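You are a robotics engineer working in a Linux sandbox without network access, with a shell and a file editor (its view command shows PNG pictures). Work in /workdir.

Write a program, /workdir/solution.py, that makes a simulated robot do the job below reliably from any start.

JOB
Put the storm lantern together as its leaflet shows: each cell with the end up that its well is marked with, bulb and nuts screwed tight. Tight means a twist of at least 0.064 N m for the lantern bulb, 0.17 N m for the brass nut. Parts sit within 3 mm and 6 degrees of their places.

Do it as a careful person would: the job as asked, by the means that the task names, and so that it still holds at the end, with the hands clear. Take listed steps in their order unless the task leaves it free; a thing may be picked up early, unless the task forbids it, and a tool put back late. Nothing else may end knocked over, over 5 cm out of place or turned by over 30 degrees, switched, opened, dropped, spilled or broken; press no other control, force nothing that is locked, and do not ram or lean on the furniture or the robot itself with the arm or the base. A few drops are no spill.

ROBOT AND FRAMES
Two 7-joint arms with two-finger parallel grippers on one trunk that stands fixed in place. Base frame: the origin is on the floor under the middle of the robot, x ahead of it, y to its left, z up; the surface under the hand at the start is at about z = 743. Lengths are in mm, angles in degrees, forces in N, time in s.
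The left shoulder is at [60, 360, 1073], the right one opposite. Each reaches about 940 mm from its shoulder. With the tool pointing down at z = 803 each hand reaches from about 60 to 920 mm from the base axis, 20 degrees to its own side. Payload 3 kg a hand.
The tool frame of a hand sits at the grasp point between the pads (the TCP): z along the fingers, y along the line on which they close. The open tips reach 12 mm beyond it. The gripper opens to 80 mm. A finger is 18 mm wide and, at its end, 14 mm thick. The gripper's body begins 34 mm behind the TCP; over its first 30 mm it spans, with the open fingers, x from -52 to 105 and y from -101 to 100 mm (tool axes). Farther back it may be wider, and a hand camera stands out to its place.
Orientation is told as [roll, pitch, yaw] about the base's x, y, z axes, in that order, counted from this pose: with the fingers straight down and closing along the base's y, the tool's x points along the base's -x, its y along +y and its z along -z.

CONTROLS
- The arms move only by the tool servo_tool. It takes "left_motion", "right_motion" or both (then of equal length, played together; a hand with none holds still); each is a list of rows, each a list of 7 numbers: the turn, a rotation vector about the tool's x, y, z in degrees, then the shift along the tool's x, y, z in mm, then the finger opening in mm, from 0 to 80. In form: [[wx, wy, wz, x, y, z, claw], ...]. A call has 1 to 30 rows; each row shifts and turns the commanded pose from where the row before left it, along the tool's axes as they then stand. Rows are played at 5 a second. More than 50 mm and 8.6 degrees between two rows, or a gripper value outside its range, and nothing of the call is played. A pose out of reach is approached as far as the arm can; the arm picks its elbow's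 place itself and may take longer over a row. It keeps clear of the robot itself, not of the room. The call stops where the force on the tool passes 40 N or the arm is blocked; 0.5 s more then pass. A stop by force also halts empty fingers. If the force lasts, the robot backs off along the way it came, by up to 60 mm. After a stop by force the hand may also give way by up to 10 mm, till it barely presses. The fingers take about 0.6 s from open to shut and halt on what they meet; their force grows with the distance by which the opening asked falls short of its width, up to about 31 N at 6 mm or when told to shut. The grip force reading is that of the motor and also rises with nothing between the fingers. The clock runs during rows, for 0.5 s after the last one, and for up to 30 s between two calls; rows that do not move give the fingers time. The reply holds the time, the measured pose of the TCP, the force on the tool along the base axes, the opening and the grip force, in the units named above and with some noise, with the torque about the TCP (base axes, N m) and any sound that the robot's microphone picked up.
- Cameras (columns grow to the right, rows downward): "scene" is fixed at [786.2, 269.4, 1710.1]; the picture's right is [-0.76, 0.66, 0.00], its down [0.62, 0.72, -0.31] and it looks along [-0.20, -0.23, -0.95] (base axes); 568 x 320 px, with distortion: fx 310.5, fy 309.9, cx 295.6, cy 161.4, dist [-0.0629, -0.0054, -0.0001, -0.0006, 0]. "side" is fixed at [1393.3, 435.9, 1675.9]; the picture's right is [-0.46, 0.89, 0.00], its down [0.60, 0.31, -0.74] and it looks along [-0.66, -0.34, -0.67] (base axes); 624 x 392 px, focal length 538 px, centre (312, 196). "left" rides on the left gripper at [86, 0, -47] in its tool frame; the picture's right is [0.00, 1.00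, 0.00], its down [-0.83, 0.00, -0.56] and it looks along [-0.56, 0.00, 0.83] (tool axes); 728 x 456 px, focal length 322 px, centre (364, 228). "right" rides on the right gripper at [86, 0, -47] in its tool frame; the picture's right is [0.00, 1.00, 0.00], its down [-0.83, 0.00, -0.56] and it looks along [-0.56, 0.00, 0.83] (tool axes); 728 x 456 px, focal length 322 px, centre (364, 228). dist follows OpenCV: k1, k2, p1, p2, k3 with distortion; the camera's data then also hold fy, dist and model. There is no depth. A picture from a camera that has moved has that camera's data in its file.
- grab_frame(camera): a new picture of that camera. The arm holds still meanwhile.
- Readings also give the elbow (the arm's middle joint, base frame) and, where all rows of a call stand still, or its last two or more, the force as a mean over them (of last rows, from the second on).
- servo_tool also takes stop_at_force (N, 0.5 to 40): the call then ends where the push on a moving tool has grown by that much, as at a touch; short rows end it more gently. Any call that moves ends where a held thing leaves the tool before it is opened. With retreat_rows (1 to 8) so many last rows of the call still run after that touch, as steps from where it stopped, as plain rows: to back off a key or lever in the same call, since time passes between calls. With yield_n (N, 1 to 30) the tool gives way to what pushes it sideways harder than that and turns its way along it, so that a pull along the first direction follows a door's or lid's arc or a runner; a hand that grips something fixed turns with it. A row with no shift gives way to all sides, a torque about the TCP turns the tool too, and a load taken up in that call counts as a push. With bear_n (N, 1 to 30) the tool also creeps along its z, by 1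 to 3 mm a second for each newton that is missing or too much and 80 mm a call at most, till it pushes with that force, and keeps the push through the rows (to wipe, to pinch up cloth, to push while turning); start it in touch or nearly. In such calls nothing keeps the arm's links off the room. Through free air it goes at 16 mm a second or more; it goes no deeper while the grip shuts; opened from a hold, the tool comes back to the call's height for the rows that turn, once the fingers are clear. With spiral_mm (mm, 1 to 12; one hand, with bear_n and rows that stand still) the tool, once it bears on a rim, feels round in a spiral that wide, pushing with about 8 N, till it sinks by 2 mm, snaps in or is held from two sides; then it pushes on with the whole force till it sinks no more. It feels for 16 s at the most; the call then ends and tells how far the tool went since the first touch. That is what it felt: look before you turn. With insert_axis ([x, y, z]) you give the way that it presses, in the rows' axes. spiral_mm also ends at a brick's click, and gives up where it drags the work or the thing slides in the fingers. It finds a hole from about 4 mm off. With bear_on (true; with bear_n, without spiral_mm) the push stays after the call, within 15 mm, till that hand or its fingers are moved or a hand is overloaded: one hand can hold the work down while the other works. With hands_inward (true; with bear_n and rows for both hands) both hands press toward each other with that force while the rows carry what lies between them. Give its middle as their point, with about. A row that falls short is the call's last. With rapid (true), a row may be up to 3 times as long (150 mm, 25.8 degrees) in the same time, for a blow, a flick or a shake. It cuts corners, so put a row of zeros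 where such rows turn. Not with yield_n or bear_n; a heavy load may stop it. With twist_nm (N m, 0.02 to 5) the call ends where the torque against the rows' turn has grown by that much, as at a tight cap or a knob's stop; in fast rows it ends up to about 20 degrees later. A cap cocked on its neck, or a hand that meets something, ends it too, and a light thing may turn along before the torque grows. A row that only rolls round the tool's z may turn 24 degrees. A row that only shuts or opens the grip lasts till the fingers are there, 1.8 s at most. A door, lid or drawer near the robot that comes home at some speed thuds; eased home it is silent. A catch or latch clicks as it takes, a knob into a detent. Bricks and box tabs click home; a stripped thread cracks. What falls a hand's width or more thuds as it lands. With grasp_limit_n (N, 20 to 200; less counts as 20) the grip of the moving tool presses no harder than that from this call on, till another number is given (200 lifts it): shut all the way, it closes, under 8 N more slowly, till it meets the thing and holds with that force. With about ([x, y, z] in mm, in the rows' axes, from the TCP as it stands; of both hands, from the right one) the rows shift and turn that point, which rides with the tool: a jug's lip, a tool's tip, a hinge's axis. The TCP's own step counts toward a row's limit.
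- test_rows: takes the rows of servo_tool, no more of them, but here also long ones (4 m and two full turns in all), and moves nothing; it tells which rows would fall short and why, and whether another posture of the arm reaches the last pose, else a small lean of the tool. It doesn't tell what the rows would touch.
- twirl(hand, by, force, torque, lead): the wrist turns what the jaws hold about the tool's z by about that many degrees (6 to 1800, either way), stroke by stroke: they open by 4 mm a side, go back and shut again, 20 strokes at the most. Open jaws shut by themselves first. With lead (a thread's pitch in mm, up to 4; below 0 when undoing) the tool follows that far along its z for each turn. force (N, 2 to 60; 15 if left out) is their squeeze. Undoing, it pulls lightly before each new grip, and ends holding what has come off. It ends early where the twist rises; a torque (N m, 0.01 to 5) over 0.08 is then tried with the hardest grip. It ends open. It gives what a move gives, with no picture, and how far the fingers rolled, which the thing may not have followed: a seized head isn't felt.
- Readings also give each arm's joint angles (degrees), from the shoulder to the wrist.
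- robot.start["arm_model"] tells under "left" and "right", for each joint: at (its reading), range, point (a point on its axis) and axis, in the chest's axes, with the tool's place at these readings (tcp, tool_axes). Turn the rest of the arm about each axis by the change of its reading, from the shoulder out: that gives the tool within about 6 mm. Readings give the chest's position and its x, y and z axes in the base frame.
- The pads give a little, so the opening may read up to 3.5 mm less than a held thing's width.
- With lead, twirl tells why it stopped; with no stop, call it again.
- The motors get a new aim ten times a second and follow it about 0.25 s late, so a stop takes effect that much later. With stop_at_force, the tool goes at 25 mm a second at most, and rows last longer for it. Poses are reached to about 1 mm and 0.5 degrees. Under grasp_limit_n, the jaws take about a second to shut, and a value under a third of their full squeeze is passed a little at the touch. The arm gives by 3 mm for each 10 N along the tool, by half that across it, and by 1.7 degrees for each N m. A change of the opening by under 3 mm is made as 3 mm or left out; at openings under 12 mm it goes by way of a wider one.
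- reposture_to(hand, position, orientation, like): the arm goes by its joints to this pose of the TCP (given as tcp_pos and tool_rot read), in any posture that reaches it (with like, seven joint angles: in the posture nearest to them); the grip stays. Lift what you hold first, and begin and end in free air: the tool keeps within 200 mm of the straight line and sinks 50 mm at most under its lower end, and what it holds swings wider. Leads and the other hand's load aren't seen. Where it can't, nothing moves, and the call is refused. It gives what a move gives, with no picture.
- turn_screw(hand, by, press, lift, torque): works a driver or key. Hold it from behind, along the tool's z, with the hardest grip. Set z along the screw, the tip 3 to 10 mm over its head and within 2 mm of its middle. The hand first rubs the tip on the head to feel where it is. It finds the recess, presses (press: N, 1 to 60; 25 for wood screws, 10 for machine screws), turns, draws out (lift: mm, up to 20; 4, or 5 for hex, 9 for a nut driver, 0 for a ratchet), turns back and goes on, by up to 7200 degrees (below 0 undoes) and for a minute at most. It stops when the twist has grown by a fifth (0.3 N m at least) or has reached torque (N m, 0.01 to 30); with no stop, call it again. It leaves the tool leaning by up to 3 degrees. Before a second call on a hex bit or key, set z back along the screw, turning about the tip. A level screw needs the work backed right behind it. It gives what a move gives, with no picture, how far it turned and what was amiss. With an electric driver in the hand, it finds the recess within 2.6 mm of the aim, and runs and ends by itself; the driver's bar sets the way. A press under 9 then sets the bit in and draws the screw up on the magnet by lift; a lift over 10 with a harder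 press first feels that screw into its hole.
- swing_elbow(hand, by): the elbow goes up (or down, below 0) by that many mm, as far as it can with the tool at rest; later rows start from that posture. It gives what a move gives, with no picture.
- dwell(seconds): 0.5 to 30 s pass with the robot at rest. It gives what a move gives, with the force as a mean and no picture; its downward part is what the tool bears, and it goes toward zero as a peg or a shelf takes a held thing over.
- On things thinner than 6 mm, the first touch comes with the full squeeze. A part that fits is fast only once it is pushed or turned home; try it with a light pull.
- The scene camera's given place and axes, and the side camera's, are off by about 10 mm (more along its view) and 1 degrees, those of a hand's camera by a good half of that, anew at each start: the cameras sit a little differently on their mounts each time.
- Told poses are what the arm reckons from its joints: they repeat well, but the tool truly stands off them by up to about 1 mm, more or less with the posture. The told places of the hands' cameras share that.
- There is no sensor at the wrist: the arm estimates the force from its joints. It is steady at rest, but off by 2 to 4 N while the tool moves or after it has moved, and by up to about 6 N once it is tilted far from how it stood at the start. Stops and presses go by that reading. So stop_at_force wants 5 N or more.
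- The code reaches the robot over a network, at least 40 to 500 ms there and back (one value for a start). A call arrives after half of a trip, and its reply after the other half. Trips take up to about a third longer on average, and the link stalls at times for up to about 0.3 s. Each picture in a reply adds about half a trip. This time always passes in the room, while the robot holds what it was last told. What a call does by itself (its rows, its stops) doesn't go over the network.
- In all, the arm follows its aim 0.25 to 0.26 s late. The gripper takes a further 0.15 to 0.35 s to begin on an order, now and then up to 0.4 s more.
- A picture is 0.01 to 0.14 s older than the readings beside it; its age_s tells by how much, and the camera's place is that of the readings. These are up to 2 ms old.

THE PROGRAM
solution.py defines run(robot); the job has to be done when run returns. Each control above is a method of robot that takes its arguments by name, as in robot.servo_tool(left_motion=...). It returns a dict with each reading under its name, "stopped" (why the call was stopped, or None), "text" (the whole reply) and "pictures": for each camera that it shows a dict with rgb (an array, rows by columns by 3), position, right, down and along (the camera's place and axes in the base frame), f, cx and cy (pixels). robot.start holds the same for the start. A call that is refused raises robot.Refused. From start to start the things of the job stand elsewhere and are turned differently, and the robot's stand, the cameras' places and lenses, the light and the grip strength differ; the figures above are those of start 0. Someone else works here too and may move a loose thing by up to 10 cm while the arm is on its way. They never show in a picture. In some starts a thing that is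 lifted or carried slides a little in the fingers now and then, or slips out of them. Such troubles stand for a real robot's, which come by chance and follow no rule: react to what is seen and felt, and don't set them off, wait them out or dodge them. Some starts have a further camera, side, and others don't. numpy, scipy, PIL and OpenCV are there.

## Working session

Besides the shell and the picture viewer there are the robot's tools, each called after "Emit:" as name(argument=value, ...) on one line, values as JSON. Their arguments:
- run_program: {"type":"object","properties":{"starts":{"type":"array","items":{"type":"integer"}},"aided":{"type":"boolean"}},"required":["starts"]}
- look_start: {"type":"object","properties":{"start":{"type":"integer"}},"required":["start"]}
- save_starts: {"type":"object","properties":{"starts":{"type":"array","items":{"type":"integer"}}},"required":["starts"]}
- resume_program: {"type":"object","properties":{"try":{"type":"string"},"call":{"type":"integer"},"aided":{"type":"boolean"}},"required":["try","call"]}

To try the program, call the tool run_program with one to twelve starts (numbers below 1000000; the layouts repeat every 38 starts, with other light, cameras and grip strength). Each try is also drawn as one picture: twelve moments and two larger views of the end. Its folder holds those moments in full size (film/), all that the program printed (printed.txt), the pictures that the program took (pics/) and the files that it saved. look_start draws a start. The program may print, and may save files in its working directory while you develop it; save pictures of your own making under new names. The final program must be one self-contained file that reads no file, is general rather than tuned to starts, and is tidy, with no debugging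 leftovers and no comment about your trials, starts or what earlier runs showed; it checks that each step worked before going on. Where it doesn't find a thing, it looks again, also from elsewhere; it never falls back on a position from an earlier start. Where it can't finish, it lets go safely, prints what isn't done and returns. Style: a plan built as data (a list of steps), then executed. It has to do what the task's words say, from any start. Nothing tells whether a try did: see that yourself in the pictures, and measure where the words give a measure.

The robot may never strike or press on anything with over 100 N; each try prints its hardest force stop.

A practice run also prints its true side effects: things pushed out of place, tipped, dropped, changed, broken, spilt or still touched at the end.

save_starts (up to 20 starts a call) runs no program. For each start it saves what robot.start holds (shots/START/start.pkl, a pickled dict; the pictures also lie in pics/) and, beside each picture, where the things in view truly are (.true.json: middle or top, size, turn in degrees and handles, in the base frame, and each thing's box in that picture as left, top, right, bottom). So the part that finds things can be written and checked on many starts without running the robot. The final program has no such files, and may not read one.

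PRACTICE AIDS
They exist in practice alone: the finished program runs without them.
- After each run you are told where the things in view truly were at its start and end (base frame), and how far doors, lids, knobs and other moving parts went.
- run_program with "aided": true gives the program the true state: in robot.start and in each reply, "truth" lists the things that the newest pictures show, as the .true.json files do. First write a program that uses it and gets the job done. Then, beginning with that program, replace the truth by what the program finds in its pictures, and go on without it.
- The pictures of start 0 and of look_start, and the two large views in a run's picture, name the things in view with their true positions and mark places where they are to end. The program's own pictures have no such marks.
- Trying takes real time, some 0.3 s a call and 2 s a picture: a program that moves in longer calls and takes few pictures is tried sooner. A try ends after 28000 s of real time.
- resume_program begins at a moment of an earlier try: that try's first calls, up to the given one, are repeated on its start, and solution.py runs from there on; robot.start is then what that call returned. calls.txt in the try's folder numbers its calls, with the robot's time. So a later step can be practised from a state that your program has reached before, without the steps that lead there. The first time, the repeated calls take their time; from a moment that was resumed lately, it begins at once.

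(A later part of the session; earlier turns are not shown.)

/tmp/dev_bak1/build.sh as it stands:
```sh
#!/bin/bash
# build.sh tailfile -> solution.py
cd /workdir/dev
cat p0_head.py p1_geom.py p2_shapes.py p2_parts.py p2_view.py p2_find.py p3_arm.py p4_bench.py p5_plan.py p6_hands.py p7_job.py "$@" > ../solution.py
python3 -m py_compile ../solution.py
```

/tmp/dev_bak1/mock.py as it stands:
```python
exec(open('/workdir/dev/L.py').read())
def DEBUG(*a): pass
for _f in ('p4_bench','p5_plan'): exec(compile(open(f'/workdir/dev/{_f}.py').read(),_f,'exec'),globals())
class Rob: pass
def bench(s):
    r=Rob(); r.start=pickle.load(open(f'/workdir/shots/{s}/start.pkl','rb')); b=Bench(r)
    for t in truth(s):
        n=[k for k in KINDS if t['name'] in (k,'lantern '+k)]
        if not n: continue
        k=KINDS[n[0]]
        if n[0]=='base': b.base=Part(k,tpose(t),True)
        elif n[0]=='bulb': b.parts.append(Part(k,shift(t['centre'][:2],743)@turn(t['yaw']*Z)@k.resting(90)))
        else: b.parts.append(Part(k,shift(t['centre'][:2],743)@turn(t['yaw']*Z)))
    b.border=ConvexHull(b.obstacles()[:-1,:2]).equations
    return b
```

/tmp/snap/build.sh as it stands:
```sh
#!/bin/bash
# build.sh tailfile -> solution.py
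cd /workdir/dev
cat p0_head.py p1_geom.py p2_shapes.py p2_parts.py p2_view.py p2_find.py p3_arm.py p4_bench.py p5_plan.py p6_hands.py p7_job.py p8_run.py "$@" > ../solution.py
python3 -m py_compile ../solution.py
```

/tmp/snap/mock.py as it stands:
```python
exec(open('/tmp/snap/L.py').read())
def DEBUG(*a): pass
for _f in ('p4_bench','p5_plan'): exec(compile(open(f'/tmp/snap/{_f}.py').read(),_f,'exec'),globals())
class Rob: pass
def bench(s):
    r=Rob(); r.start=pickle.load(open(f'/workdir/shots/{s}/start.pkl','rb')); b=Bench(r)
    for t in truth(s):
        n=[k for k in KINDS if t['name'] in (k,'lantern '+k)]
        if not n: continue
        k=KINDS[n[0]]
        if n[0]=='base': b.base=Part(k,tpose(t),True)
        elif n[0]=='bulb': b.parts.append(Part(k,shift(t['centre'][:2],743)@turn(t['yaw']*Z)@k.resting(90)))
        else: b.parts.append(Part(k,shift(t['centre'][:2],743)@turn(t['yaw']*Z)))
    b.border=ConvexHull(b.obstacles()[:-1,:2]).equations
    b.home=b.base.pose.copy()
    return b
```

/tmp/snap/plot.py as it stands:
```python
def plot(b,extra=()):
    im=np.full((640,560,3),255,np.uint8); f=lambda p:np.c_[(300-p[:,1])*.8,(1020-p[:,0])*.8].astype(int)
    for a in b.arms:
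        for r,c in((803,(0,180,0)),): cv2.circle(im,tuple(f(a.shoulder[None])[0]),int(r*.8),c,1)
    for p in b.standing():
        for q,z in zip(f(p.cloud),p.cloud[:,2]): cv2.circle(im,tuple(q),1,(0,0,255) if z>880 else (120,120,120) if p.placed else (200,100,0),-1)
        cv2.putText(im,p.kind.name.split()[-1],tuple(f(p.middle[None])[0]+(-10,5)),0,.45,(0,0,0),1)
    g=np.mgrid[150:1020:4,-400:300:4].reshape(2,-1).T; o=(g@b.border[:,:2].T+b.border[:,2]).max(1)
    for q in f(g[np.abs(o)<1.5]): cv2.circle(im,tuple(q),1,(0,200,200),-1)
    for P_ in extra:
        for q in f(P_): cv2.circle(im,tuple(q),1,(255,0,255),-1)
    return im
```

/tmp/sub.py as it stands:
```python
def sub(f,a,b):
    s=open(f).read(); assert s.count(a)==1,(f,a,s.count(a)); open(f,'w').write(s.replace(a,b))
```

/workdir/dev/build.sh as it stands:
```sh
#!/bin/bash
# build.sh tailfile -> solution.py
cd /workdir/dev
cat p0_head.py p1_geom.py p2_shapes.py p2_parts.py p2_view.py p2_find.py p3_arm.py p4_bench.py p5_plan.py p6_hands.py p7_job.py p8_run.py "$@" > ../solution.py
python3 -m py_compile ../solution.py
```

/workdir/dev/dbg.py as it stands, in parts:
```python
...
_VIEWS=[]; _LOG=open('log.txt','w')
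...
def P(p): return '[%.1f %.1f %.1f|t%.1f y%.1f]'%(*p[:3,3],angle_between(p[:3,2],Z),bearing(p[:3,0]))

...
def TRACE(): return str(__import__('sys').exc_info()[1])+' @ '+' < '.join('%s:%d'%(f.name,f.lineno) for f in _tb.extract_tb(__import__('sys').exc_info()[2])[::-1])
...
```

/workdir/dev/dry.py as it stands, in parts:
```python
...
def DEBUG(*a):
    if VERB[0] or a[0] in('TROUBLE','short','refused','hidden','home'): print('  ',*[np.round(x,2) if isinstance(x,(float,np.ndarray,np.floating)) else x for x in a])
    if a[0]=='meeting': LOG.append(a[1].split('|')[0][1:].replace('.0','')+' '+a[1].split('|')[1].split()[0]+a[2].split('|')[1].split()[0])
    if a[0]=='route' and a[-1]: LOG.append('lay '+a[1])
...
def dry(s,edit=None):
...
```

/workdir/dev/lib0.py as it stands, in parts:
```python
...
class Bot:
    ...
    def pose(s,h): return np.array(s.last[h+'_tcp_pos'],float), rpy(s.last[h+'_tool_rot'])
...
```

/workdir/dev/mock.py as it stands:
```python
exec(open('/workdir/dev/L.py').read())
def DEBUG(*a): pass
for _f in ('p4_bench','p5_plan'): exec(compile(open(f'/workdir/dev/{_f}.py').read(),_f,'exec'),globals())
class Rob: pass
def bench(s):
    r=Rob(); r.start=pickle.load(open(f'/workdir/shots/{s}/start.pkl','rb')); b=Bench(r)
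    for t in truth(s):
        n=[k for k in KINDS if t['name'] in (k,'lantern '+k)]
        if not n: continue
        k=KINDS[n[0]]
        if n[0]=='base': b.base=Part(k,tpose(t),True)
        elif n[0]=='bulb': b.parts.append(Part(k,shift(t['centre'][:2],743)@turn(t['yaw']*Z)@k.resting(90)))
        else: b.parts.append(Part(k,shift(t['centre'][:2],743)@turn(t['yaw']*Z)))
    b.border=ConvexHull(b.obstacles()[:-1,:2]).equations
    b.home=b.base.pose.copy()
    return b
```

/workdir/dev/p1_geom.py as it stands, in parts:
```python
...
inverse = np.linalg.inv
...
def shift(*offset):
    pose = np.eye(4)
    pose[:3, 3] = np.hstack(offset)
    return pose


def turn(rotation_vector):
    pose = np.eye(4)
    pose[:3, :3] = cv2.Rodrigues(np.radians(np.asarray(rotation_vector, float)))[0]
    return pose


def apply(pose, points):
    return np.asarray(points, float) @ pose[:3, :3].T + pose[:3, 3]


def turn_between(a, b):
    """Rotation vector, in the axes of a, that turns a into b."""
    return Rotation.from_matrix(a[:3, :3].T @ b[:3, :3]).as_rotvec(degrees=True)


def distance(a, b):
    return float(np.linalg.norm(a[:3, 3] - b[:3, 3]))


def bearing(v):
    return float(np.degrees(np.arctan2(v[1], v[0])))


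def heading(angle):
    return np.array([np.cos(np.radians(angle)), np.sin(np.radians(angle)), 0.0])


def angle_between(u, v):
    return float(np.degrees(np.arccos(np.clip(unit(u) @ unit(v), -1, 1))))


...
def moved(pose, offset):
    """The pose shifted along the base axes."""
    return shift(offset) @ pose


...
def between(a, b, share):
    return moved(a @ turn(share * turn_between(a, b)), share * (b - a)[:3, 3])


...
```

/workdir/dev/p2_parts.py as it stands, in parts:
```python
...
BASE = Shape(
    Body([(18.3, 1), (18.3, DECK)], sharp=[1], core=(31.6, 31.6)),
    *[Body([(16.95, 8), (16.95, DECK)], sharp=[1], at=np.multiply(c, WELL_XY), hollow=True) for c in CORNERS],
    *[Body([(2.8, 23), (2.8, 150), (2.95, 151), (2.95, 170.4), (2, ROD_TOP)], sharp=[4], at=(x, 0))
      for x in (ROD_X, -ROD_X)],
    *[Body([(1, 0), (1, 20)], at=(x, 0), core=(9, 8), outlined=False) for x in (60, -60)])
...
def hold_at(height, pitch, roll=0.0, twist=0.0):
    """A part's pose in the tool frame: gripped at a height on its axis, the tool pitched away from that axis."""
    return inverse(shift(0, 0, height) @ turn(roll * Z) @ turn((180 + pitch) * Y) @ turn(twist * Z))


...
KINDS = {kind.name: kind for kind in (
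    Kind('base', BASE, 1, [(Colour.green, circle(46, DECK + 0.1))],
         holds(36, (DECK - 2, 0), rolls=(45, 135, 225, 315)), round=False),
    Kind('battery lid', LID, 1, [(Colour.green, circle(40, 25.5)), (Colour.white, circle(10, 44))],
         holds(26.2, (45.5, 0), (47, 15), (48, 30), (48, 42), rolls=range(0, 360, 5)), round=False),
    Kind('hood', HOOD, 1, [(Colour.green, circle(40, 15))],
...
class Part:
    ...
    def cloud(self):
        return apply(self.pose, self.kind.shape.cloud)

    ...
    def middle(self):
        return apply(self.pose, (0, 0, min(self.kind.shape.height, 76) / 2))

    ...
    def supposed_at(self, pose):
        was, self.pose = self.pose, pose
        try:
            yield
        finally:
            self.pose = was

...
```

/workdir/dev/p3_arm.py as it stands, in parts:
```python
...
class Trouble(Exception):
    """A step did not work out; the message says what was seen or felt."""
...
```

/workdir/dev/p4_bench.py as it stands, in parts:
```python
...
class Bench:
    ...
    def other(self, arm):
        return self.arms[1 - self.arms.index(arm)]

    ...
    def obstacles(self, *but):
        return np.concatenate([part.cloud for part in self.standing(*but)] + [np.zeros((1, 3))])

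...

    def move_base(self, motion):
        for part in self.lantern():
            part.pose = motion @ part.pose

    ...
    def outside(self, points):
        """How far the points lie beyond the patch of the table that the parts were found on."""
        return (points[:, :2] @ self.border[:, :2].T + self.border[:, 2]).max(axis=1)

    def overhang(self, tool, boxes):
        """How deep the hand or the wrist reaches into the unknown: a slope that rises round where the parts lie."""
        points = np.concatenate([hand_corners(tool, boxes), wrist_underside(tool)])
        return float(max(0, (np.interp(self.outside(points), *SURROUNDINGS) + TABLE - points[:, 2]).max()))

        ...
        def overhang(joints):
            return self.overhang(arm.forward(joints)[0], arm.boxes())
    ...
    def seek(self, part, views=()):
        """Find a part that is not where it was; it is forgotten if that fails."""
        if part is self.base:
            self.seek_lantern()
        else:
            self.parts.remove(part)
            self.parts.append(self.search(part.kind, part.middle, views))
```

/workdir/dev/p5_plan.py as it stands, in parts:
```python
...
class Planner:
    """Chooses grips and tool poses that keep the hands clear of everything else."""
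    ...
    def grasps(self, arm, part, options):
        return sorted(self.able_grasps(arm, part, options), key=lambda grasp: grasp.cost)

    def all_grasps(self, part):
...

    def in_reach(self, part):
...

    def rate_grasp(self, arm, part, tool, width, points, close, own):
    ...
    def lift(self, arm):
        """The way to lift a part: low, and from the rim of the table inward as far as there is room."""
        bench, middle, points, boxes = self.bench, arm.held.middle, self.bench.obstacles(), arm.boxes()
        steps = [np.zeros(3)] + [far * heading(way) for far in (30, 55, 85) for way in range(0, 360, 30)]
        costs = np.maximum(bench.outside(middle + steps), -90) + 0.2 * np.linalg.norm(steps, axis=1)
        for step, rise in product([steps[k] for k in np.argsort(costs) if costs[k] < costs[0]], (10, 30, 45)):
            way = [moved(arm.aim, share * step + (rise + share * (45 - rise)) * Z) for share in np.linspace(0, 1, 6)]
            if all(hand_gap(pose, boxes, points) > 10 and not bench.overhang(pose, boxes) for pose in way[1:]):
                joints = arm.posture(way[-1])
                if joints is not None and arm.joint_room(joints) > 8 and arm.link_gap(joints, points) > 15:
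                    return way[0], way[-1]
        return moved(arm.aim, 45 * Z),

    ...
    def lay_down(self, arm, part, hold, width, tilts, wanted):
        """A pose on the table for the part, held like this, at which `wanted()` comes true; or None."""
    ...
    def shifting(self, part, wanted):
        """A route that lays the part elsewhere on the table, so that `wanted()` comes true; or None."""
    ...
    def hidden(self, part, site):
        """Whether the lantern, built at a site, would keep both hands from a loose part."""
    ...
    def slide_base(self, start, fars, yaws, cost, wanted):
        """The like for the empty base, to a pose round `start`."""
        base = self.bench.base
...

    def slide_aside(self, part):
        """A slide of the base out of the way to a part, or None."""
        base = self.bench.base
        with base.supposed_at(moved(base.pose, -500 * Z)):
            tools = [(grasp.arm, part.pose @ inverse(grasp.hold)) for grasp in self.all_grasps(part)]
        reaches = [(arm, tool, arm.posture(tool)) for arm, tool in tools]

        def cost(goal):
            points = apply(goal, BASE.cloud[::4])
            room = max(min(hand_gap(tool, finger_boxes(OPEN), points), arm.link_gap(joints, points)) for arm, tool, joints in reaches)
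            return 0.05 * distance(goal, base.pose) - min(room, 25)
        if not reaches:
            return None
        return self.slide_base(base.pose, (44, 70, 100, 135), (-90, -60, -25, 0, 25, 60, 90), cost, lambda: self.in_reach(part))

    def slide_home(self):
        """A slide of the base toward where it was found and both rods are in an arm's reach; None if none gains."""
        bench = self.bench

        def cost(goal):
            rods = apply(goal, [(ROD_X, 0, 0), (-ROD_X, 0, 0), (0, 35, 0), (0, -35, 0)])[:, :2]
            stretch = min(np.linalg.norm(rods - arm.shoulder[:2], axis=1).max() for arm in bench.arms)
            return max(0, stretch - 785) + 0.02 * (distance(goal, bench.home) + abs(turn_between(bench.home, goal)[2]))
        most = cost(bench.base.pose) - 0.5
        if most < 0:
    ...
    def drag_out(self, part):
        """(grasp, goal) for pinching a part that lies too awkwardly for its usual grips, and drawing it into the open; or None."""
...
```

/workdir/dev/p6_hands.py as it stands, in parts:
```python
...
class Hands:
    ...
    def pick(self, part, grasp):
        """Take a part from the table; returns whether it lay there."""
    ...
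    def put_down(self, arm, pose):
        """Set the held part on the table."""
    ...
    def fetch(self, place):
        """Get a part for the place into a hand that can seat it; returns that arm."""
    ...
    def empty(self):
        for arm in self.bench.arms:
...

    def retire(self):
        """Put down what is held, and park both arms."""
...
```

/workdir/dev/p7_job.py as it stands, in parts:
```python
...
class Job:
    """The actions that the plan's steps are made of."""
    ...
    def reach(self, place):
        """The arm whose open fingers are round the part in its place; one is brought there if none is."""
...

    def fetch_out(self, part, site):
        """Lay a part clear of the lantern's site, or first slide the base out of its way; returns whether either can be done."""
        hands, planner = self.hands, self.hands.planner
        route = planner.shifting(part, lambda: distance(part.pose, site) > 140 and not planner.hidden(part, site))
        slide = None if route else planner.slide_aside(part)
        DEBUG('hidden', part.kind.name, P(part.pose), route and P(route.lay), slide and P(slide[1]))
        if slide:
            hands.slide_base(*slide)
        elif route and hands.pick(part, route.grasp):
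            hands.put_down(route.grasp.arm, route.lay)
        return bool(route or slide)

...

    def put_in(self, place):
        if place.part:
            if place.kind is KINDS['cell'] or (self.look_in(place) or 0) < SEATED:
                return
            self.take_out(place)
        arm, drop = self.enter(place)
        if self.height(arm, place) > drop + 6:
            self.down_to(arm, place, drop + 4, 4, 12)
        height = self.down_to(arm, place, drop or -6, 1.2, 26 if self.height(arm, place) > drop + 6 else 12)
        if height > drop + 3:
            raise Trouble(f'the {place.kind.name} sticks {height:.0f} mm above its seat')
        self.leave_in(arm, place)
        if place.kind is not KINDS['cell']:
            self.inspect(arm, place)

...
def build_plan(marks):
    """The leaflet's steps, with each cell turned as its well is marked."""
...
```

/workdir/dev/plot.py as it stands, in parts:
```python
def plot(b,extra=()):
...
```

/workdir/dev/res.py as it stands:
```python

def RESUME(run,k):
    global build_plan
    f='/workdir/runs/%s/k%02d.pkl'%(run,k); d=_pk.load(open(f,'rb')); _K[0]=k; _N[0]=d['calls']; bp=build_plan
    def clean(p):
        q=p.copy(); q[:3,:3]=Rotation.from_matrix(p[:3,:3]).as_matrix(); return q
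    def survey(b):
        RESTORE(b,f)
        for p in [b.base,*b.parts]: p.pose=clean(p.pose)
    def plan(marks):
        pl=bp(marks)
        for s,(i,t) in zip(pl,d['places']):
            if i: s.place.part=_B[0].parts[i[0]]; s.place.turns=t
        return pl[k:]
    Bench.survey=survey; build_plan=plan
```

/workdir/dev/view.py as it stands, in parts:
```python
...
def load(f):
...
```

```bash
cd /workdir/dev; cat > /tmp/ed4.py <<'E'
f='p7_job.py'
s=open(f).read(); a=s.index('    def fetch_out('); b=s.index('    def put_in(')
s=s[:a]+'''    def fetch_out(self, parts, site):
        """Lay one of the parts clear of the lantern's site, or else slide the base out of its way; returns whether either is done."""
        hands, planner = self.hands, self.hands.planner
        for part in parts:
            route = planner.shifting(part, lambda: distance(part.pose, site) > 140 and not planner.hidden(part, site))
            DEBUG('hidden', part.kind.name, P(part.pose), route and P(route.lay))
            if route:
                if hands.pick(part, route.grasp):
                    hands.put_down(route.grasp.arm, route.lay)
                return True
        slide = next(filter(None, map(planner.slide_aside, parts)), None)
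        if slide:
            DEBUG('hidden', 'aside', P(slide[1]))
            hands.slide_base(*slide)
        return bool(slide)

    def bring_in_reach(self, _):
        """Fetch out what the lantern would hide, and get the empty base to where its rods are in reach."""
        bench, planner = self.bench, self.hands.planner
        self.hands.empty()
        for number in range(16):
            slide = planner.slide_home()
            site = slide[1] if slide else bench.base.pose if distance(bench.base.pose, bench.home) < 47 else bench.home
            if number < 12 and self.fetch_out([part for part in bench.parts if part.kind.holds and planner.hidden(part, site)], site):
                continue
            if not slide:
                return
            DEBUG('home', P(slide[1]))
            self.hands.slide_base(*slide)
        raise Trouble('the base does not come to where it should stand')

'''+s[b:]
open(f,'w').write(s)
E
python3 /tmp/ed4.py
cat > /tmp/d9n.py <<'E'
import sys; sys.argv=sys.argv[:1]+sys.argv[1:]; S=list(map(int,sys.argv[1:])); sys.argv=sys.argv[:1]
exec(open('/workdir/dev/dry.py').read())
class Stop(Exception): pass
def stop(*a): raise Stop
Job.put_in=stop
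for s in S:
  for k in range(5):
    rng=np.random.default_rng(k+10*s)
    def e(b):
        for p in b.parts: p.pose=moved(p.pose,np.r_[rng.normal(0,1.2,2),0])
        b.parts.append(Part(KINDS['bulb stand'],shift((640,-345) if s==9 else (600,-290),743)))
        global BB; BB=b
    try: dry(s,e)
    except Stop:
        Bench=_B0; b=BB; pl=Planner(b); print('   -> base',P(b.base.pose),'off',round(distance(b.base.pose,b.home)),'hidden',[p.kind.name for p in b.parts if p.kind.holds and pl.hidden(p,b.base.pose)],flush=True)
E
(timeout 560 python3 -u /tmp/d9n.py 9 > /tmp/dA.txt 2>&1 & timeout 560 python3 -u /tmp/d9n.py 34 > /tmp/dB.txt 2>&1; wait); cat /tmp/dA.txt /tmp/dB.txt | cut -c1-140; grep -n "survey" ../runs/050_start161/log.txt | cut -c1-900 | tail -1
```

```text
start 9    hidden brass nut [880.6 -192.3 743.0|t0.0 y111.0] None
   hidden aside [681.4 -184.0 743.0|t0.0 y25.0]
   hidden bulb [799.6 -122.6 758.1|t90.0 y94.0] None
   hidden brass nut [880.6 -192.3 743.0|t0.0 y111.0] [715.5 87.4 747.9|t40.0 y88.2]
   hidden bulb [799.6 -122.6 758.1|t90.0 y94.0] None
   hidden aside [719.5 -206.0 743.0|t0.0 y-0.0]
   -> base [719.5 -206.0 743.0|t0.0 y0.0] off 26 hidden []
start 9    hidden brass nut [879.8 -192.9 743.0|t0.0 y111.0] None
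   hidden aside [707.0 -158.4 743.0|t0.0 y0.0]
   hidden brass nut [879.8 -192.9 743.0|t0.0 y111.0] [715.5 87.4 747.9|t40.0 y88.2]
   home [743.3 -214.2 743.0|t0.0 y0.0]
   -> base [743.3 -214.2 743.0|t0.0 y0.0] off 5 hidden []
start 9    hidden brass nut [878.1 -191.3 743.0|t0.0 y111.0] None
   hidden aside [692.5 -169.5 743.0|t0.0 y60.0]
   hidden brass nut [878.1 -191.3 743.0|t0.0 y111.0] [715.5 87.4 747.9|t40.0 y73.5]
   home [761.3 -213.8 743.0|t0.0 y0.0]
   -> base [761.3 -213.8 743.0|t0.0 y0.0] off 20 hidden []
start 9    hidden brass nut [879.1 -193.5 743.0|t0.0 y111.0] None
   hidden aside [692.5 -169.5 743.0|t0.0 y60.0]
   hidden brass nut [879.1 -193.5 743.0|t0.0 y111.0] [715.5 87.4 747.9|t40.0 y73.5]
   home [761.3 -213.8 743.0|t0.0 y0.0]
   -> base [761.3 -213.8 743.0|t0.0 y0.0] off 20 hidden []
start 9    hidden brass nut [881.2 -192.9 743.0|t0.0 y111.0] None
   hidden aside [681.4 -184.0 743.0|t0.0 y25.0]
   hidden bulb [797.9 -122.0 758.1|t90.0 y94.0] None
   hidden brass nut [881.2 -192.9 743.0|t0.0 y111.0] [715.5 87.4 747.9|t40.0 y88.2]
   hidden bulb [797.9 -122.0 758.1|t90.0 y94.0] None
   hidden aside [719.5 -206.0 743.0|t0.0 y-0.0]
   -> base [719.5 -206.0 743.0|t0.0 y0.0] off 26 hidden []
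start 34    hidden brass nut [914.0 -212.5 743.0|t0.0 y118.0] None
   hidden aside [767.0 -79.4 743.0|t0.0 y-84.0]
   hidden brass nut [914.0 -212.5 743.0|t0.0 y118.0] [680.0 -250.0 743.0|t0.0 y180.0]
   -> base [767.0 -79.4 743.0|t0.0 y-84.0] off 70 hidden []
start 34    hidden brass nut [910.5 -214.3 743.0|t0.0 y118.0] None
   hidden aside [767.0 -79.4 743.0|t0.0 y96.0]
   hidden brass nut [910.5 -214.3 743.0|t0.0 y118.0] [680.0 -310.0 743.0|t0.0 y30.0]
   home [765.6 -161.0 743.0|t0.0 y-8.0]
   home [761.4 -150.9 743.0|t0.0 y-8.0]
   -> base [761.4 -150.9 743.0|t0.0 y-8.0] off 42 hidden []
start 34    hidden brass nut [912.9 -214.0 743.0|t0.0 y118.0] None
   hidden aside [767.0 -79.4 743.0|t0.0 y96.0]
   hidden brass nut [912.9 -214.0 743.0|t0.0 y118.0] [680.0 -310.0 743.0|t0.0 y30.0]
   home [765.6 -161.0 743.0|t0.0 y-8.0]
   home [761.4 -150.9 743.0|t0.0 y-8.0]
   -> base [761.4 -150.9 743.0|t0.0 y-8.0] off 42 hidden []
start 34    hidden brass nut [912.1 -211.9 743.0|t0.0 y118.0] None
   hidden aside [767.0 -79.4 743.0|t0.0 y96.0]
   hidden brass nut [912.1 -211.9 743.0|t0.0 y118.0] [680.0 -310.0 743.0|t0.0 y30.0]
   home [765.6 -161.0 743.0|t0.0 y-8.0]
   home [761.4 -150.9 743.0|t0.0 y-8.0]
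   -> base [761.4 -150.9 743.0|t0.0 y-8.0] off 42 hidden []
start 34    hidden brass nut [911.8 -210.2 743.0|t0.0 y118.0] None
   hidden aside [767.0 -79.4 743.0|t0.0 y96.0]
   hidden brass nut [911.8 -210.2 743.0|t0.0 y118.0] [680.0 -310.0 743.0|t0.0 y30.0]
   home [765.6 -161.0 743.0|t0.0 y-8.0]
   home [761.4 -150.9 743.0|t0.0 y-8.0]
   -> base [761.4 -150.9 743.0|t0.0 y-8.0] off 42 hidden []
25:79 #19 survey [1, -1, 1, -1] [(' lid', '[841.5 43.0 742.8|t0.2 y89.4]'), ('hood', '[868.1 -375.2 741.8|t0.1 y82.9]'), ('lobe', '[701.5 -352.5 742.6|t0.2 y0.0]'), ('cell', '[765.2 192.4 743.8|t0.0 y0.0]'), ('cell', '[617.2 33.2 743.6|t0.1 y0.0]'), ('cell', '[632.1 -126.3 742.2|t0.1 y-0.0]'), ('cell', '[688.4 19.4 743.1|t0.1 y-0.0]'), ('bulb', '[797.5 -119.2 758.7|t89.7 y96.0]'), ('cone', '[697.1 -70.5 744.1|t0.0 y-0.0]'), (' nut', '[879.8 -192.2 742.4|t0.0 y-0.0]'), (' nut', '[633.4 -241.8 743.0|t0.0 y0.0]'), ('tand', '[645.8 -334.9 742.5|t0.0 y0.0]')]
```

```bash
cd /workdir/dev; cat > /tmp/t34.py <<'E'
exec(open('/workdir/dev/mock.py').read()); exec(open('/workdir/dev/plot.py').read())
b=bench(34); pl=Planner(b); rng=np.random.default_rng(340)
for p in b.parts: p.pose=moved(p.pose,np.r_[rng.normal(0,1.2,2),0])
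b.parts.append(Part(KINDS['bulb stand'],shift((600,-290),743)))
n=[p for p in b.parts if p.kind.name=='brass nut' and p.pose[0,3]>800][0]; n.pose=shift(680,-250,743)
b.base.pose=shift(767,-79.4,743)@turn(-84*Z); base=b.base
cv2.imwrite('/tmp/pl.png',plot(b))
print([(g.arm.side,P(base.pose@inverse(g.hold)),round(g.cost)) for g in pl.all_grasps(base)])
points=b.obstacles(base); others=cKDTree(points[:,:2]); outline=BASE.cloud[::7]
for far,way,yaw in product((20,42),range(135,300,30),(-14,0,24)):
    goal=moved(b.home,far*heading(way))@turn(yaw*Z)
    rooms=[others.query(apply(between(base.pose, goal, share), outline)[:, :2])[0].min() for share in (0.3, 0.6, 1)]
    gs=pl.all_grasps(base)
    with base.supposed_at(goal): able=[g.arm.side for g in gs if pl.rate_grasp(g.arm,base,goal@inverse(g.hold),g.width,points,points,base.cloud)]
    print(P(goal),np.round(rooms),able,b.outside(goal[None,:3,3]).round())
E
python3 /tmp/t34.py
```

```text
[('right', '[767.0 -79.4 789.0|t180.0 y141.0]', 4), ('right', '[767.0 -79.4 789.0|t180.0 y-129.0]', 4), ('right', '[767.0 -79.4 789.0|t180.0 y-39.0]', 4)]
[787.9 -125.9 743.0|t0.0 y-8.0] [11. 17. 19.] ['right', 'right', 'right'] [-127.]
[787.9 -125.9 743.0|t0.0 y6.0] [10. 15. 25.] ['right', 'right'] [-127.]
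[787.9 -125.9 743.0|t0.0 y30.0] [ 8.  8. 27.] ['right', 'right'] [-127.]
[782.7 -134.8 743.0|t0.0 y-8.0] [ 9. 16. 18.] ['right', 'right', 'right'] [-133.]
[782.7 -134.8 743.0|t0.0 y6.0] [ 8. 11. 27.] ['right', 'right'] [-133.]
[782.7 -134.8 743.0|t0.0 y30.0] [ 7.  5. 25.] ['right', 'right'] [-133.]
[782.7 -145.2 743.0|t0.0 y-8.0] [ 9. 16. 24.] ['right', 'right', 'right'] [-134.]
[782.7 -145.2 743.0|t0.0 y6.0] [ 8.  9. 31.] ['right', 'right'] [-134.]
[782.7 -145.2 743.0|t0.0 y30.0] [ 7.  7. 30.] ['right', 'right'] [-134.]
[787.9 -154.1 743.0|t0.0 y-8.0] [10. 18. 34.] ['right', 'right', 'right'] [-130.]
[787.9 -154.1 743.0|t0.0 y6.0] [ 9. 12. 38.] ['right', 'right'] [-130.]
[787.9 -154.1 743.0|t0.0 y30.0] [ 8. 11. 39.] ['right', 'right'] [-130.]
[796.8 -159.3 743.0|t0.0 y-8.0] [13. 23. 44.] ['right', 'right', 'right'] [-122.]
[796.8 -159.3 743.0|t0.0 y6.0] [12. 18. 49.] ['right', 'right'] [-122.]
[796.8 -159.3 743.0|t0.0 y30.0] [11. 17. 49.] ['right', 'right'] [-122.]
[807.2 -159.3 743.0|t0.0 y-8.0] [16. 29. 52.] ['right', 'right', 'right'] [-111.]
[807.2 -159.3 743.0|t0.0 y6.0] [15. 24. 58.] ['right', 'right'] [-111.]
[807.2 -159.3 743.0|t0.0 y30.0] [14. 23. 58.] ['right', 'right'] [-111.]
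[772.3 -110.3 743.0|t0.0 y-8.0] [8. 6. 1.] ['right', 'right', 'right'] [-141.]
[772.3 -110.3 743.0|t0.0 y6.0] [6. 8. 4.] ['right', 'right'] [-141.]
[772.3 -110.3 743.0|t0.0 y30.0] [4. 1. 9.] ['right', 'right'] [-141.]
[761.4 -129.1 743.0|t0.0 y-8.0] [3. 3. 0.] ['right', 'right', 'right'] [-154.]
[761.4 -129.1 743.0|t0.0 y6.0] [2. 2. 7.] ['right', 'right'] [-154.]
[761.4 -129.1 743.0|t0.0 y30.0] [1. 1. 3.] ['right', 'right'] [-154.]
[761.4 -150.9 743.0|t0.0 y-8.0] [ 2.  3. 15.] ['right', 'right', 'right'] [-156.]
[761.4 -150.9 743.0|t0.0 y6.0] [ 1.  1. 13.] ['right', 'right'] [-156.]
[761.4 -150.9 743.0|t0.0 y30.0] [ 1.  0. 16.] ['right', 'right'] [-156.]
[772.3 -169.7 743.0|t0.0 y-8.0] [ 5.  8. 35.] ['right', 'right', 'right'] [-147.]
[772.3 -169.7 743.0|t0.0 y6.0] [ 4.  5. 32.] ['right', 'right'] [-147.]
[772.3 -169.7 743.0|t0.0 y30.0] [ 4.  5. 37.] ['right', 'right'] [-147.]
[791.1 -180.6 743.0|t0.0 y-8.0] [11. 20. 56.] ['right', 'right', 'right'] [-130.]
[791.1 -180.6 743.0|t0.0 y6.0] [10. 18. 54.] ['right', 'right'] [-130.]
[791.1 -180.6 743.0|t0.0 y30.0] [10. 18. 49.] ['right', 'right'] [-130.]
[812.9 -180.6 743.0|t0.0 y-8.0] [17. 33. 70.] ['right', 'right', 'right'] [-108.]
[812.9 -180.6 743.0|t0.0 y6.0] [17. 30. 72.] ['right', 'right'] [-108.]
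[812.9 -180.6 743.0|t0.0 y30.0] [17. 30. 68.] ['right', 'right'] [-108.]
```

```bash
cd /workdir/dev; cat > /tmp/ed5.py <<'E'
exec(open('/tmp/sub.py').read())
sub('p4_bench.py','''    def move_base(self, motion):''','''    def at_home(self, pose):
        """Whether the base, standing like this, is near enough to how it was found."""
        return distance(pose, self.home) < 46 and abs(turn_between(self.home, pose)[2]) < 27

    def move_base(self, motion):''')
f='p5_plan.py'
sub(f,'''            return max(0, stretch - 785) + 0.02 * (distance(goal, bench.home) + abs(turn_between(bench.home, goal)[2]))
''','''            astray = distance(goal, bench.home) + abs(turn_between(bench.home, goal)[2])
            return max(0, stretch - 785) + 0.02 * astray + 200 * (not bench.at_home(goal))
''')
sub(f,'''            return 0.05 * distance(goal, base.pose) - min(room, 25)
        if not reaches:
            return None
''','''            return 0.05 * distance(goal, base.pose) - min(room, 25)

        def wanted():
            with part.supposed_at(moved(part.pose, 2000 * X)):
                way_back = self.bench.at_home(base.pose) or self.slide_home()
            return way_back and self.in_reach(part)
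        if not reaches:
            return None
''')
sub(f,"60, 90), cost, lambda: self.in_reach(part))","60, 90), cost, wanted)")
sub(f,'''"""A slide of the base out of the way to a part, or None."""''','''"""A slide of the base out of the way to a part, from where it can be slid back; or None."""''')
f='p7_job.py'
sub(f,"bench.base.pose if distance(bench.base.pose, bench.home) < 47 else bench.home","bench.base.pose if bench.at_home(bench.base.pose) else bench.home")
sub(f,'''            if not slide:
                return
            DEBUG('home', P(slide[1]))
            self.hands.slide_base(*slide)
        raise Trouble('the base does not come to where it should stand')
''','''            if not slide:
                break
            DEBUG('home', P(slide[1]))
            self.hands.slide_base(*slide)
        if not bench.at_home(bench.base.pose):
            raise Trouble('the base does not come back to where it stood')
''')
E
python3 /tmp/ed5.py; (timeout 570 python3 -u /tmp/d9n.py 9 > /tmp/dA.txt 2>&1 & timeout 570 python3 -u /tmp/d9n.py 34 > /tmp/dB.txt 2>&1; wait); cat /tmp/dA.txt /tmp/dB.txt | grep -v "hidden b" | cut -c1-140
```

```text
   hidden aside [681.4 -184.0 743.0|t0.0 y25.0]
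   hidden aside [719.5 -206.0 743.0|t0.0 y-0.0]
   -> base [719.5 -206.0 743.0|t0.0 y0.0] off 26 hidden []
   hidden aside [707.0 -158.4 743.0|t0.0 y0.0]
   home [743.3 -214.2 743.0|t0.0 y0.0]
   -> base [743.3 -214.2 743.0|t0.0 y0.0] off 5 hidden []
   hidden aside [692.5 -169.5 743.0|t0.0 y60.0]
   home [761.3 -213.8 743.0|t0.0 y0.0]
   -> base [761.3 -213.8 743.0|t0.0 y0.0] off 20 hidden []
   hidden aside [692.5 -169.5 743.0|t0.0 y60.0]
   home [761.3 -213.8 743.0|t0.0 y0.0]
   -> base [761.3 -213.8 743.0|t0.0 y0.0] off 20 hidden []
   hidden aside [681.4 -184.0 743.0|t0.0 y25.0]
   hidden aside [719.5 -206.0 743.0|t0.0 y-0.0]
   -> base [719.5 -206.0 743.0|t0.0 y0.0] off 26 hidden []
   hidden aside [767.0 -79.4 743.0|t0.0 y-84.0]
   home [774.3 -156.0 743.0|t0.0 y-8.0]
   home [761.4 -150.9 743.0|t0.0 y-8.0]
   -> base [761.4 -150.9 743.0|t0.0 y-8.0] off 42 hidden []
   hidden aside [767.0 -79.4 743.0|t0.0 y96.0]
   home [765.6 -161.0 743.0|t0.0 y-8.0]
   home [761.4 -150.9 743.0|t0.0 y-8.0]
   -> base [761.4 -150.9 743.0|t0.0 y-8.0] off 42 hidden []
   hidden aside [767.0 -79.4 743.0|t0.0 y96.0]
   home [765.6 -161.0 743.0|t0.0 y-8.0]
   home [761.4 -150.9 743.0|t0.0 y-8.0]
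   -> base [761.4 -150.9 743.0|t0.0 y-8.0] off 42 hidden []
   hidden aside [767.0 -79.4 743.0|t0.0 y96.0]
   home [765.6 -161.0 743.0|t0.0 y-8.0]
   home [761.4 -150.9 743.0|t0.0 y-8.0]
   -> base [761.4 -150.9 743.0|t0.0 y-8.0] off 42 hidden []
   hidden aside [767.0 -79.4 743.0|t0.0 y96.0]
   home [765.6 -161.0 743.0|t0.0 y-8.0]
   home [761.4 -150.9 743.0|t0.0 y-8.0]
   -> base [761.4 -150.9 743.0|t0.0 y-8.0] off 42 hidden []
```

```bash
cd /workdir/dev; cat > /tmp/r.py <<'E'

RESUME('050_start161',17)
_st=Job.start_thread; _once=[1]
def _nut(b): return [p for p in b.parts if p.kind.name=='brass nut' and not p.placed][0]
def _start(job,place):
    if _once.pop() if _once else 0:
        b,h,pl=job.bench,job.hands,job.hands.planner; K=place.kind; tilts=K.tilts; slide=Planner.slide
        K.tilts=(90,); n=_nut(b); r=pl.shifting(n,lambda:True); K.tilts=tilts
        h.pick(n,r.grasp); h.put_down(r.grasp.arm,r.lay); b.seek(n); DEBUG('HARNESS laid',P(_nut(b).pose))
        Planner.slide=lambda s,p,g,goals,cost,w: slide(s,p,[x for x in g if x.width>27.5],goals,cost,w)
        h.drag_out([_nut(b)]); n=_nut(b); DEBUG('HARNESS oblique',P(n.pose))
        goals=[]
        for y in (97,-83):
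            g=turn((y-bearing(n.pose[:3,2]))*Z)@n.pose; g[:3,3]=n.pose[:3,3]
            with n.supposed_at(g): goals.append(moved(g,np.r_[np.array((637,-217))-n.middle[:2],0]))
        Planner.slide=lambda s,p,g,_,cost,w: slide(s,p,[x for x in g if x.width<25],goals,lambda q:0,lambda:True)
        try: h.drag_out([n])
        finally: Planner.slide=slide
        DEBUG('HARNESS at lantern',P(_nut(b).pose))
    _st(job,place)
    if place.part: raise SystemExit
Job.start_thread=_start
E
./build.sh dbg.py res.py /tmp/r.py
```

```text
(no output)
```

Emit:
resume_program(try="050_start161", call=818)

```text
start 161: the program ran to its end; ended at 1677 s after 0 calls; force stops 0; side effects: none; picture: runs/051_start161/film.png
truly, at the start (base frame, mm): lantern base middle [742.0, -219.0, 829.0], turned 0.0 degrees; lantern cell middle [617.0, 33.0, 774.0], turned -12.0 degrees; lantern cell middle [632.0, -127.0, 774.0], turned 6.0 degrees; lantern cell middle [765.0, 192.0, 774.0], turned 23.0 degrees; lantern cell middle [688.0, 19.0, 774.0], turned -28.0 degrees; battery lid middle [841.0, 43.0, 765.0], turned -90.0 degrees; reflector cone middle [697.0, -71.0, 751.0], turned 41.0 degrees; lantern globe middle [701.0, -353.0, 781.0], turned 36.0 degrees; lantern hood middle [866.0, -375.0, 770.0], turned 83.0 degrees; lantern bulb middle [796.0, -93.0, 758.0], turned 94.0 degrees; brass nut middle [633.0, -242.0, 751.0], turned 166.0 degrees; brass nut middle [879.0, -193.0, 751.0], turned 111.0 degrees; large tier middle [653.0, 207.0, 756.0], turned -90.0 degrees; auger cap middle [625.0, 313.0, 757.0], turned -90.0 degrees; small tier middle [757.0, 281.0, 756.0], turned -90.0 degrees; thumb nut middle [625.0, 383.0, 751.0], turned -90.0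 degrees
truly, at the end (base frame, mm): lantern base middle [746.0, -207.0, 829.0], turned 59.0 degrees; lantern cell middle [738.0, -176.0, 780.0], turned 94.0 degrees; lantern cell middle [754.0, -238.0, 780.0], turned 115.0 degrees; lantern cell middle [714.0, -214.0, 780.0], turned 68.0 degrees; lantern cell middle [777.0, -199.0, 780.0], turned 93.0 degrees; battery lid middle [746.0, -206.0, 813.0], turned 60.0 degrees; reflector cone middle [784.0, -178.0, 825.0], turned -14.0 degrees; lantern globe middle [701.0, -353.0, 781.0], turned 36.0 degrees; lantern hood middle [738.0, -247.0, 869.0], turned -5.0 degrees; lantern bulb middle [746.0, -206.0, 850.0], turned -61.0 degrees; brass nut middle [633.0, -242.0, 751.0], turned 166.0 degrees; brass nut middle [814.0, -327.0, 751.0], turned -99.0 degrees; storm lantern leaflet middle [1118.0, -152.0, 873.0], turned -81.0 degrees
Traceback (most recent call last):
  File "solution.py", line 2292, in run
    try: _run(_Counted(robot))
         ~~~~^^^^^^^^^^^^^^^^^
  File "solution.py", line 2227, in run
    step.done = attempt(robot, step.title, partial(step.action, job, step.place), partial(job.recover, step.place))
                ~~~~~~~^^^^^^^^^^^^^^^^^^^^^^^^^^^^^^^^^^^^^^^^^^^^^^^^^^^^^^^^^^^^^^^^^^^^^^^^^^^^^^^^^^^^^^^^^^^^
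  File "solution.py", line 2212, in attempt
    action()
    ~~~~~~^^
  File "solution.py", line 2320, in _start
    h.pick(n,r.grasp); h.put_down(r.grasp.arm,r.lay); b.seek(n); DEBUG('HARNESS laid',P(_nut(b).pose))
             ^^^^^^^
AttributeError: 'NoneType' object has no attribute 'grasp'

real 9 cpu 11
```

```bash
cd /workdir/dev; cat > /tmp/r.py <<'E'

def _nut(b,old): return [p for p in b.parts if p.kind.name=='brass nut' and p is not old][0]
def _test(job,_):
    b,h,pl=job.bench,job.hands,job.hands.planner; K=KINDS['brass nut']; slide=Planner.slide
    ns=[p for p in b.parts if p.kind is K]; opts=[(hold_at(16,s*44,r),24.2) for r in range(0,360,15) for s in (1,-1)]
    g,n=min(((g,n) for n in ns for a in b.arms for g in pl.grasps(a,n,opts)),key=lambda x:x[0].cost); other=[p for p in ns if p is not n][0]
    lay=pl.lay_down(g.arm,n,g.hold,g.width,(90,-90),lambda:True)
    h.pick(n,g); h.put_down(g.arm,lay); b.seek(n); DEBUG('HARNESS laid',P(_nut(b,other).pose))
    for lo,hi in ((0,22),(27.5,99),(24,28)):
        Planner.slide=lambda s,p,g,goals,cost,w: slide(s,p,[x for x in g if lo<x.width<hi and angle_between(x.hold[2,:3],-Z)>=0 and (p.pose@inverse(x.hold))[2,2]>-.9],goals,cost,w)
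        try: h.drag_out([_nut(b,other)])
        except Trouble as t: DEBUG('HARNESS trouble',TRACE())
        DEBUG('HARNESS dragged',P(_nut(b,other).pose),[(t['centre'],t['tilt']) for t in _VIEWS[-1]['truth'] or [] if t['name']=='brass nut'])
    Planner.slide=slide; b.parts.remove(other); b.parts.append(Part(KINDS['bulb stand'],other.pose))
    place=[s.place for s in build_plan(b.marks) if s.place and s.place.kind is K][0]
    arm=h.fetch(place); DEBUG('HARNESS fetched',arm.side); h.retire()
    raise SystemExit
Job.bring_in_reach=_test
E
./build.sh dbg.py /tmp/r.py
```

```text
(no output)
```

Emit:
run_program(starts=[79], aided=true)

```text
start 79: the program ran to its end; ended at 104 s after 62 calls; force stops 0; side effects: ln nut is still touched; picture: runs/052_start79/film.png
truly, at the start (base frame, mm): lantern base middle [501.0, -126.0, 829.0], turned -180.0 degrees; lantern cell middle [784.0, 84.0, 774.0], turned 7.0 degrees; lantern cell middle [693.0, 158.0, 774.0], turned 93.0 degrees; lantern cell middle [784.0, 0.0, 774.0], turned -164.0 degrees; lantern cell middle [598.0, 105.0, 774.0], turned 138.0 degrees; battery lid middle [755.0, -151.0, 765.0], turned 102.0 degrees; reflector cone middle [662.0, 21.0, 751.0], turned -79.0 degrees; lantern globe middle [319.0, 31.0, 781.0], turned -12.0 degrees; lantern hood middle [330.0, -150.0, 770.0], turned 65.0 degrees; lantern bulb middle [408.0, 88.0, 758.0], turned -135.0 degrees; brass nut middle [414.0, -17.0, 751.0], turned 113.0 degrees; brass nut middle [295.0, 161.0, 751.0], turned 96.0 degrees; storm lantern leaflet middle [536.0, -383.0, 873.0], turned 173.0 degrees; spinner crank middle [700.0, -564.0, 1028.0], turned to 0.0 degrees (shut 0.0, open 360.0); lid middle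 [880.0, -570.0, 1093.0], turned 80.0 degrees
truly, at the end (base frame, mm): lantern base middle [501.0, -126.0, 829.0], turned -180.0 degrees; lantern cell middle [784.0, 84.0, 774.0], turned 7.0 degrees; lantern cell middle [693.0, 158.0, 774.0], turned 93.0 degrees; lantern cell middle [784.0, 0.0, 774.0], turned -164.0 degrees; lantern cell middle [598.0, 105.0, 774.0], turned 138.0 degrees; battery lid middle [755.0, -151.0, 765.0], turned 102.0 degrees; reflector cone middle [662.0, 21.0, 751.0], turned -79.0 degrees; lantern globe middle [319.0, 31.0, 781.0], turned -12.0 degrees; lantern hood middle [330.0, -150.0, 770.0], turned 65.0 degrees; lantern bulb middle [408.0, 88.0, 758.0], turned -135.0 degrees; brass nut middle [414.0, -17.0, 751.0], turned 113.0 degrees; brass nut middle [295.0, 161.0, 796.0], turned 96.0 degrees; spinner crank middle [700.0, -564.0, 1028.0], turned to 0.0 degrees (shut 0.0, open 360.0); storm lantern leaflet middle [536.0, -383.0, 873.0], turned 173.0 degrees
truly, parts that move: spinner crank turns from 0 (shut) to 360 (open) degrees: 0 at the start, 0 to 0 on the way, 0 at the end
job, step.place), partial(job.recover, step.place))
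                ~~~~~~~^^^^^^^^^^^^^^^^^^^^^^^^^^^^^^^^^^^^^^^^^^^^^^^^^^^^^^^^^^^^^^^^^^^^^^^^^^^^^^^^^^^^^^^^^^^^
  File "solution.py", line 2212, in attempt
    action()
    ~~~~~~^^
  File "solution.py", line 2304, in _test
    h.pick(n,g); h.put_down(g.arm,lay); b.seek(n); DEBUG('HARNESS laid',P(_nut(b,other).pose))
                 ~~~~~~~~~~^^^^^^^^^^^
  File "solution.py", line 1765, in put_down
    with self.bench.trying(tool(0)):
                           ~~~~^^^
  File "solution.py", line 1764, in tool
    return moved(pose, rise * Z) @ inverse(arm.hold)
           ~~~~~^^^^^^^^^^^^^^^^
  File "solution.py", line 71, in moved
    return shift(offset) @ pose
           ~~~~~~~~~~~~~~^~~~~~
ValueError: matmul: Input operand 1 does not have enough dimensions (has 0, gufunc core with signature (n?,k),(k,m?)->(n?,m?) requires 1)

real 117 cpu 25
```

```bash
cd /workdir/runs; d=$(ls -d *_start79 | tail -1); echo $d; grep -v "went\|lantern \|survey" $d/log.txt | cut -c1-220
```

```text
052_start79
83 #22 verify brass nut [294.7 161.6 743.1|t0.0 y0.0] 0.79 3
83 #22 STEP bring everything within reach k0 call 52
90 #23 pick look brass nut [295.4 161.6 743.2|t0.0 y0.0] 0.88
99 #24 pick look brass nut [295.2 161.0 743.0|t0.0 y0.0] 0.73
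103 #24 closed brass nut 23.7 40.4 [2.9 0.7 0.1]
104 #25 rival 0.51 0.63
104 #25 regard brass nut [-1.63  0.95 -0.52] [-0.32 10.54 -1.06] 0.63
```

```bash
cd /workdir/dev; cat > /tmp/ed6.py <<'E'
exec(open('/tmp/sub.py').read())
f='p5_plan.py'
sub(f,"and not bench.overhang(pose, boxes) for pose in way[1:]):","and bench.overhang(pose, boxes) <= depth for pose in way[1:]):")
sub(f,'''        for step, rise in product([steps[k]''','''        depth = bench.overhang(arm.aim, boxes)
        for step, rise in product([steps[k]''')
E
python3 /tmp/ed6.py; cat > /tmp/th.py <<'E'
exec(open('/workdir/dev/mock.py').read())
V=pickle.load(open('/workdir/runs/052_start79/views.pkl','rb')); print([(t['centre'],t['tilt']) for t in V[-1]['truth'] if t['name']=='brass nut'])
b=bench(3); pl=Planner(b); K=KINDS['brass nut']; ns=[p for p in b.parts if p.kind is K]
for h,pitch in ((16,44),(15,53),(13,53),(12,50)):
    opts=[(hold_at(h,s*pitch,r),24.2) for r in range(0,360,15) for s in (1,-1)]
    gs=sorted(((g,n) for n in ns for a in b.arms for g in pl.grasps(a,n,opts)),key=lambda x:x[0].cost)
    if gs:
        g,n=gs[0]; print(h,pitch,P(n.pose),[(t,(lambda r:r is not None and P(r))(pl.lay_down(g.arm,n,g.hold,g.width,[t],lambda:True))) for t in (90,-90,75,-75,40)])
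E
python3 /tmp/th.py
```

```text
[([414.0, -17.0, 751.0], 0), ([295.0, 161.0, 796.0], 0)]
16 44 [295.0 161.0 743.0|t0.0 y96.0] [(90, False), (-90, False), (75, '[313.3 126.1 753.0|t75.0 y-71.8]'), (-75, False), (40, '[317.4 125.5 747.9|t40.0 y-61.8]')]
15 53 [295.0 161.0 743.0|t0.0 y96.0] [(90, False), (-90, False), (75, '[313.3 126.1 753.0|t75.0 y-62.3]'), (-75, False), (40, '[322.6 125.5 747.9|t40.0 y23.1]')]
13 53 [295.0 161.0 743.0|t0.0 y96.0] [(90, False), (-90, False), (75, '[313.3 126.1 753.0|t75.0 y-62.3]'), (-75, False), (40, '[322.6 134.5 747.9|t40.0 y143.1]')]
12 50 [295.0 161.0 743.0|t0.0 y96.0] [(90, False), (-90, False), (75, '[313.3 126.1 753.0|t75.0 y-62.3]'), (-75, False), (40, '[322.6 125.5 747.9|t40.0 y23.1]')]
```

```bash
cd /workdir/dev; sed -i 's/(90,-90),lambda:True)/(75,),lambda:n.middle[0]>380)/' /tmp/r.py; sed -i 's/    h.pick(n,g); h.put_down/    lay=pl.lay_down(g.arm,n,g.hold,g.width,(75,),lambda:True) if lay is None else lay\n    h.pick(n,g); h.put_down/' /tmp/r.py; ./build.sh dbg.py /tmp/r.py
```

```text
(no output)
```

Emit:
run_program(starts=[79], aided=true)

```text
start 79: the program ran to its end; ended at 399 s after 189 calls; force stops 0; side effects: ln nut on the floor; picture: runs/053_start79/film.png
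truly, at the start (base frame, mm): lantern base middle [501.0, -126.0, 829.0], turned -180.0 degrees; lantern cell middle [784.0, 84.0, 774.0], turned 7.0 degrees; lantern cell middle [693.0, 158.0, 774.0], turned 93.0 degrees; lantern cell middle [784.0, 0.0, 774.0], turned -164.0 degrees; lantern cell middle [598.0, 105.0, 774.0], turned 138.0 degrees; battery lid middle [755.0, -151.0, 765.0], turned 102.0 degrees; reflector cone middle [662.0, 21.0, 751.0], turned -79.0 degrees; lantern globe middle [319.0, 31.0, 781.0], turned -12.0 degrees; lantern hood middle [330.0, -150.0, 770.0], turned 65.0 degrees; lantern bulb middle [408.0, 88.0, 758.0], turned -135.0 degrees; brass nut middle [414.0, -17.0, 751.0], turned 113.0 degrees; brass nut middle [295.0, 161.0, 751.0], turned 96.0 degrees; storm lantern leaflet middle [536.0, -383.0, 873.0], turned 173.0 degrees; spinner crank middle [700.0, -564.0, 1028.0], turned to 0.0 degrees (shut 0.0, open 360.0); lid middle [880.0, -570.0, 1093.0], turned 80.0 degrees
truly, at the end (base frame, mm): lantern base middle [501.0, -126.0, 829.0], turned -180.0 degrees; lantern cell middle [784.0, 84.0, 774.0], turned 7.0 degrees; lantern cell middle [693.0, 158.0, 774.0], turned 93.0 degrees; lantern cell middle [784.0, 0.0, 774.0], turned -164.0 degrees; lantern cell middle [598.0, 105.0, 774.0], turned 138.0 degrees; battery lid middle [755.0, -151.0, 765.0], turned 102.0 degrees; reflector cone middle [662.0, 21.0, 751.0], turned -79.0 degrees; lantern globe middle [319.0, 31.0, 781.0], turned -12.0 degrees; lantern hood middle [330.0, -150.0, 770.0], turned 65.0 degrees; lantern bulb middle [408.0, 88.0, 758.0], turned -135.0 degrees; brass nut middle [414.0, -17.0, 751.0], turned 113.0 degrees; brass nut middle [-120.0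, 570.0, 13.0], turned 141.0 degrees; storm lantern leaflet middle [536.0, -383.0, 873.0], turned 173.0 degrees; spinner crank middle [700.0, -564.0, 1028.0], turned to 0.0 degrees (shut 0.0, open 360.0)
truly, parts that move: spinner crank turns from 0 (shut) to 360 (open) degrees: 0 at the start, 0 to 0 on the way, 0 at the end
Trouble as I bring everything within reach: the right arm stopped in row 5 (right hand): the force on the tool changed by as much as was asked; the commanded pose now lies on the row's line, as far along as the tool got.
Traceback (most recent call last):
  File "solution.py", line 2293, in run
    try: _run(_Counted(robot))
         ~~~~^^^^^^^^^^^^^^^^^
  File "solution.py", line 2228, in run
    step.done = attempt(robot, step.title, partial(step.action, job, step.place), partial(job.recover, step.place))
                ~~~~~~~^^^^^^^^^^^^^^^^^^^^^^^^^^^^^^^^^^^^^^^^^^^^^^^^^^^^^^^^^^^^^^^^^^^^^^^^^^^^^^^^^^^^^^^^^^^^
  File "solution.py", line 2213, in attempt
    action()
    ~~~~~~^^
  File "solution.py", line 2303, in _test
    g,n=min(((g,n) for n in ns for a in b.arms for g in pl.grasps(a,n,opts)),key=lambda x:x[0].cost); other=[p for p in ns if p is not n][0]
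                                                                                                            ~~~~~~~~~~~~~~~~~~~~~~~~~~~~~^^^
IndexError: list index out of range

real 490 cpu 166
```

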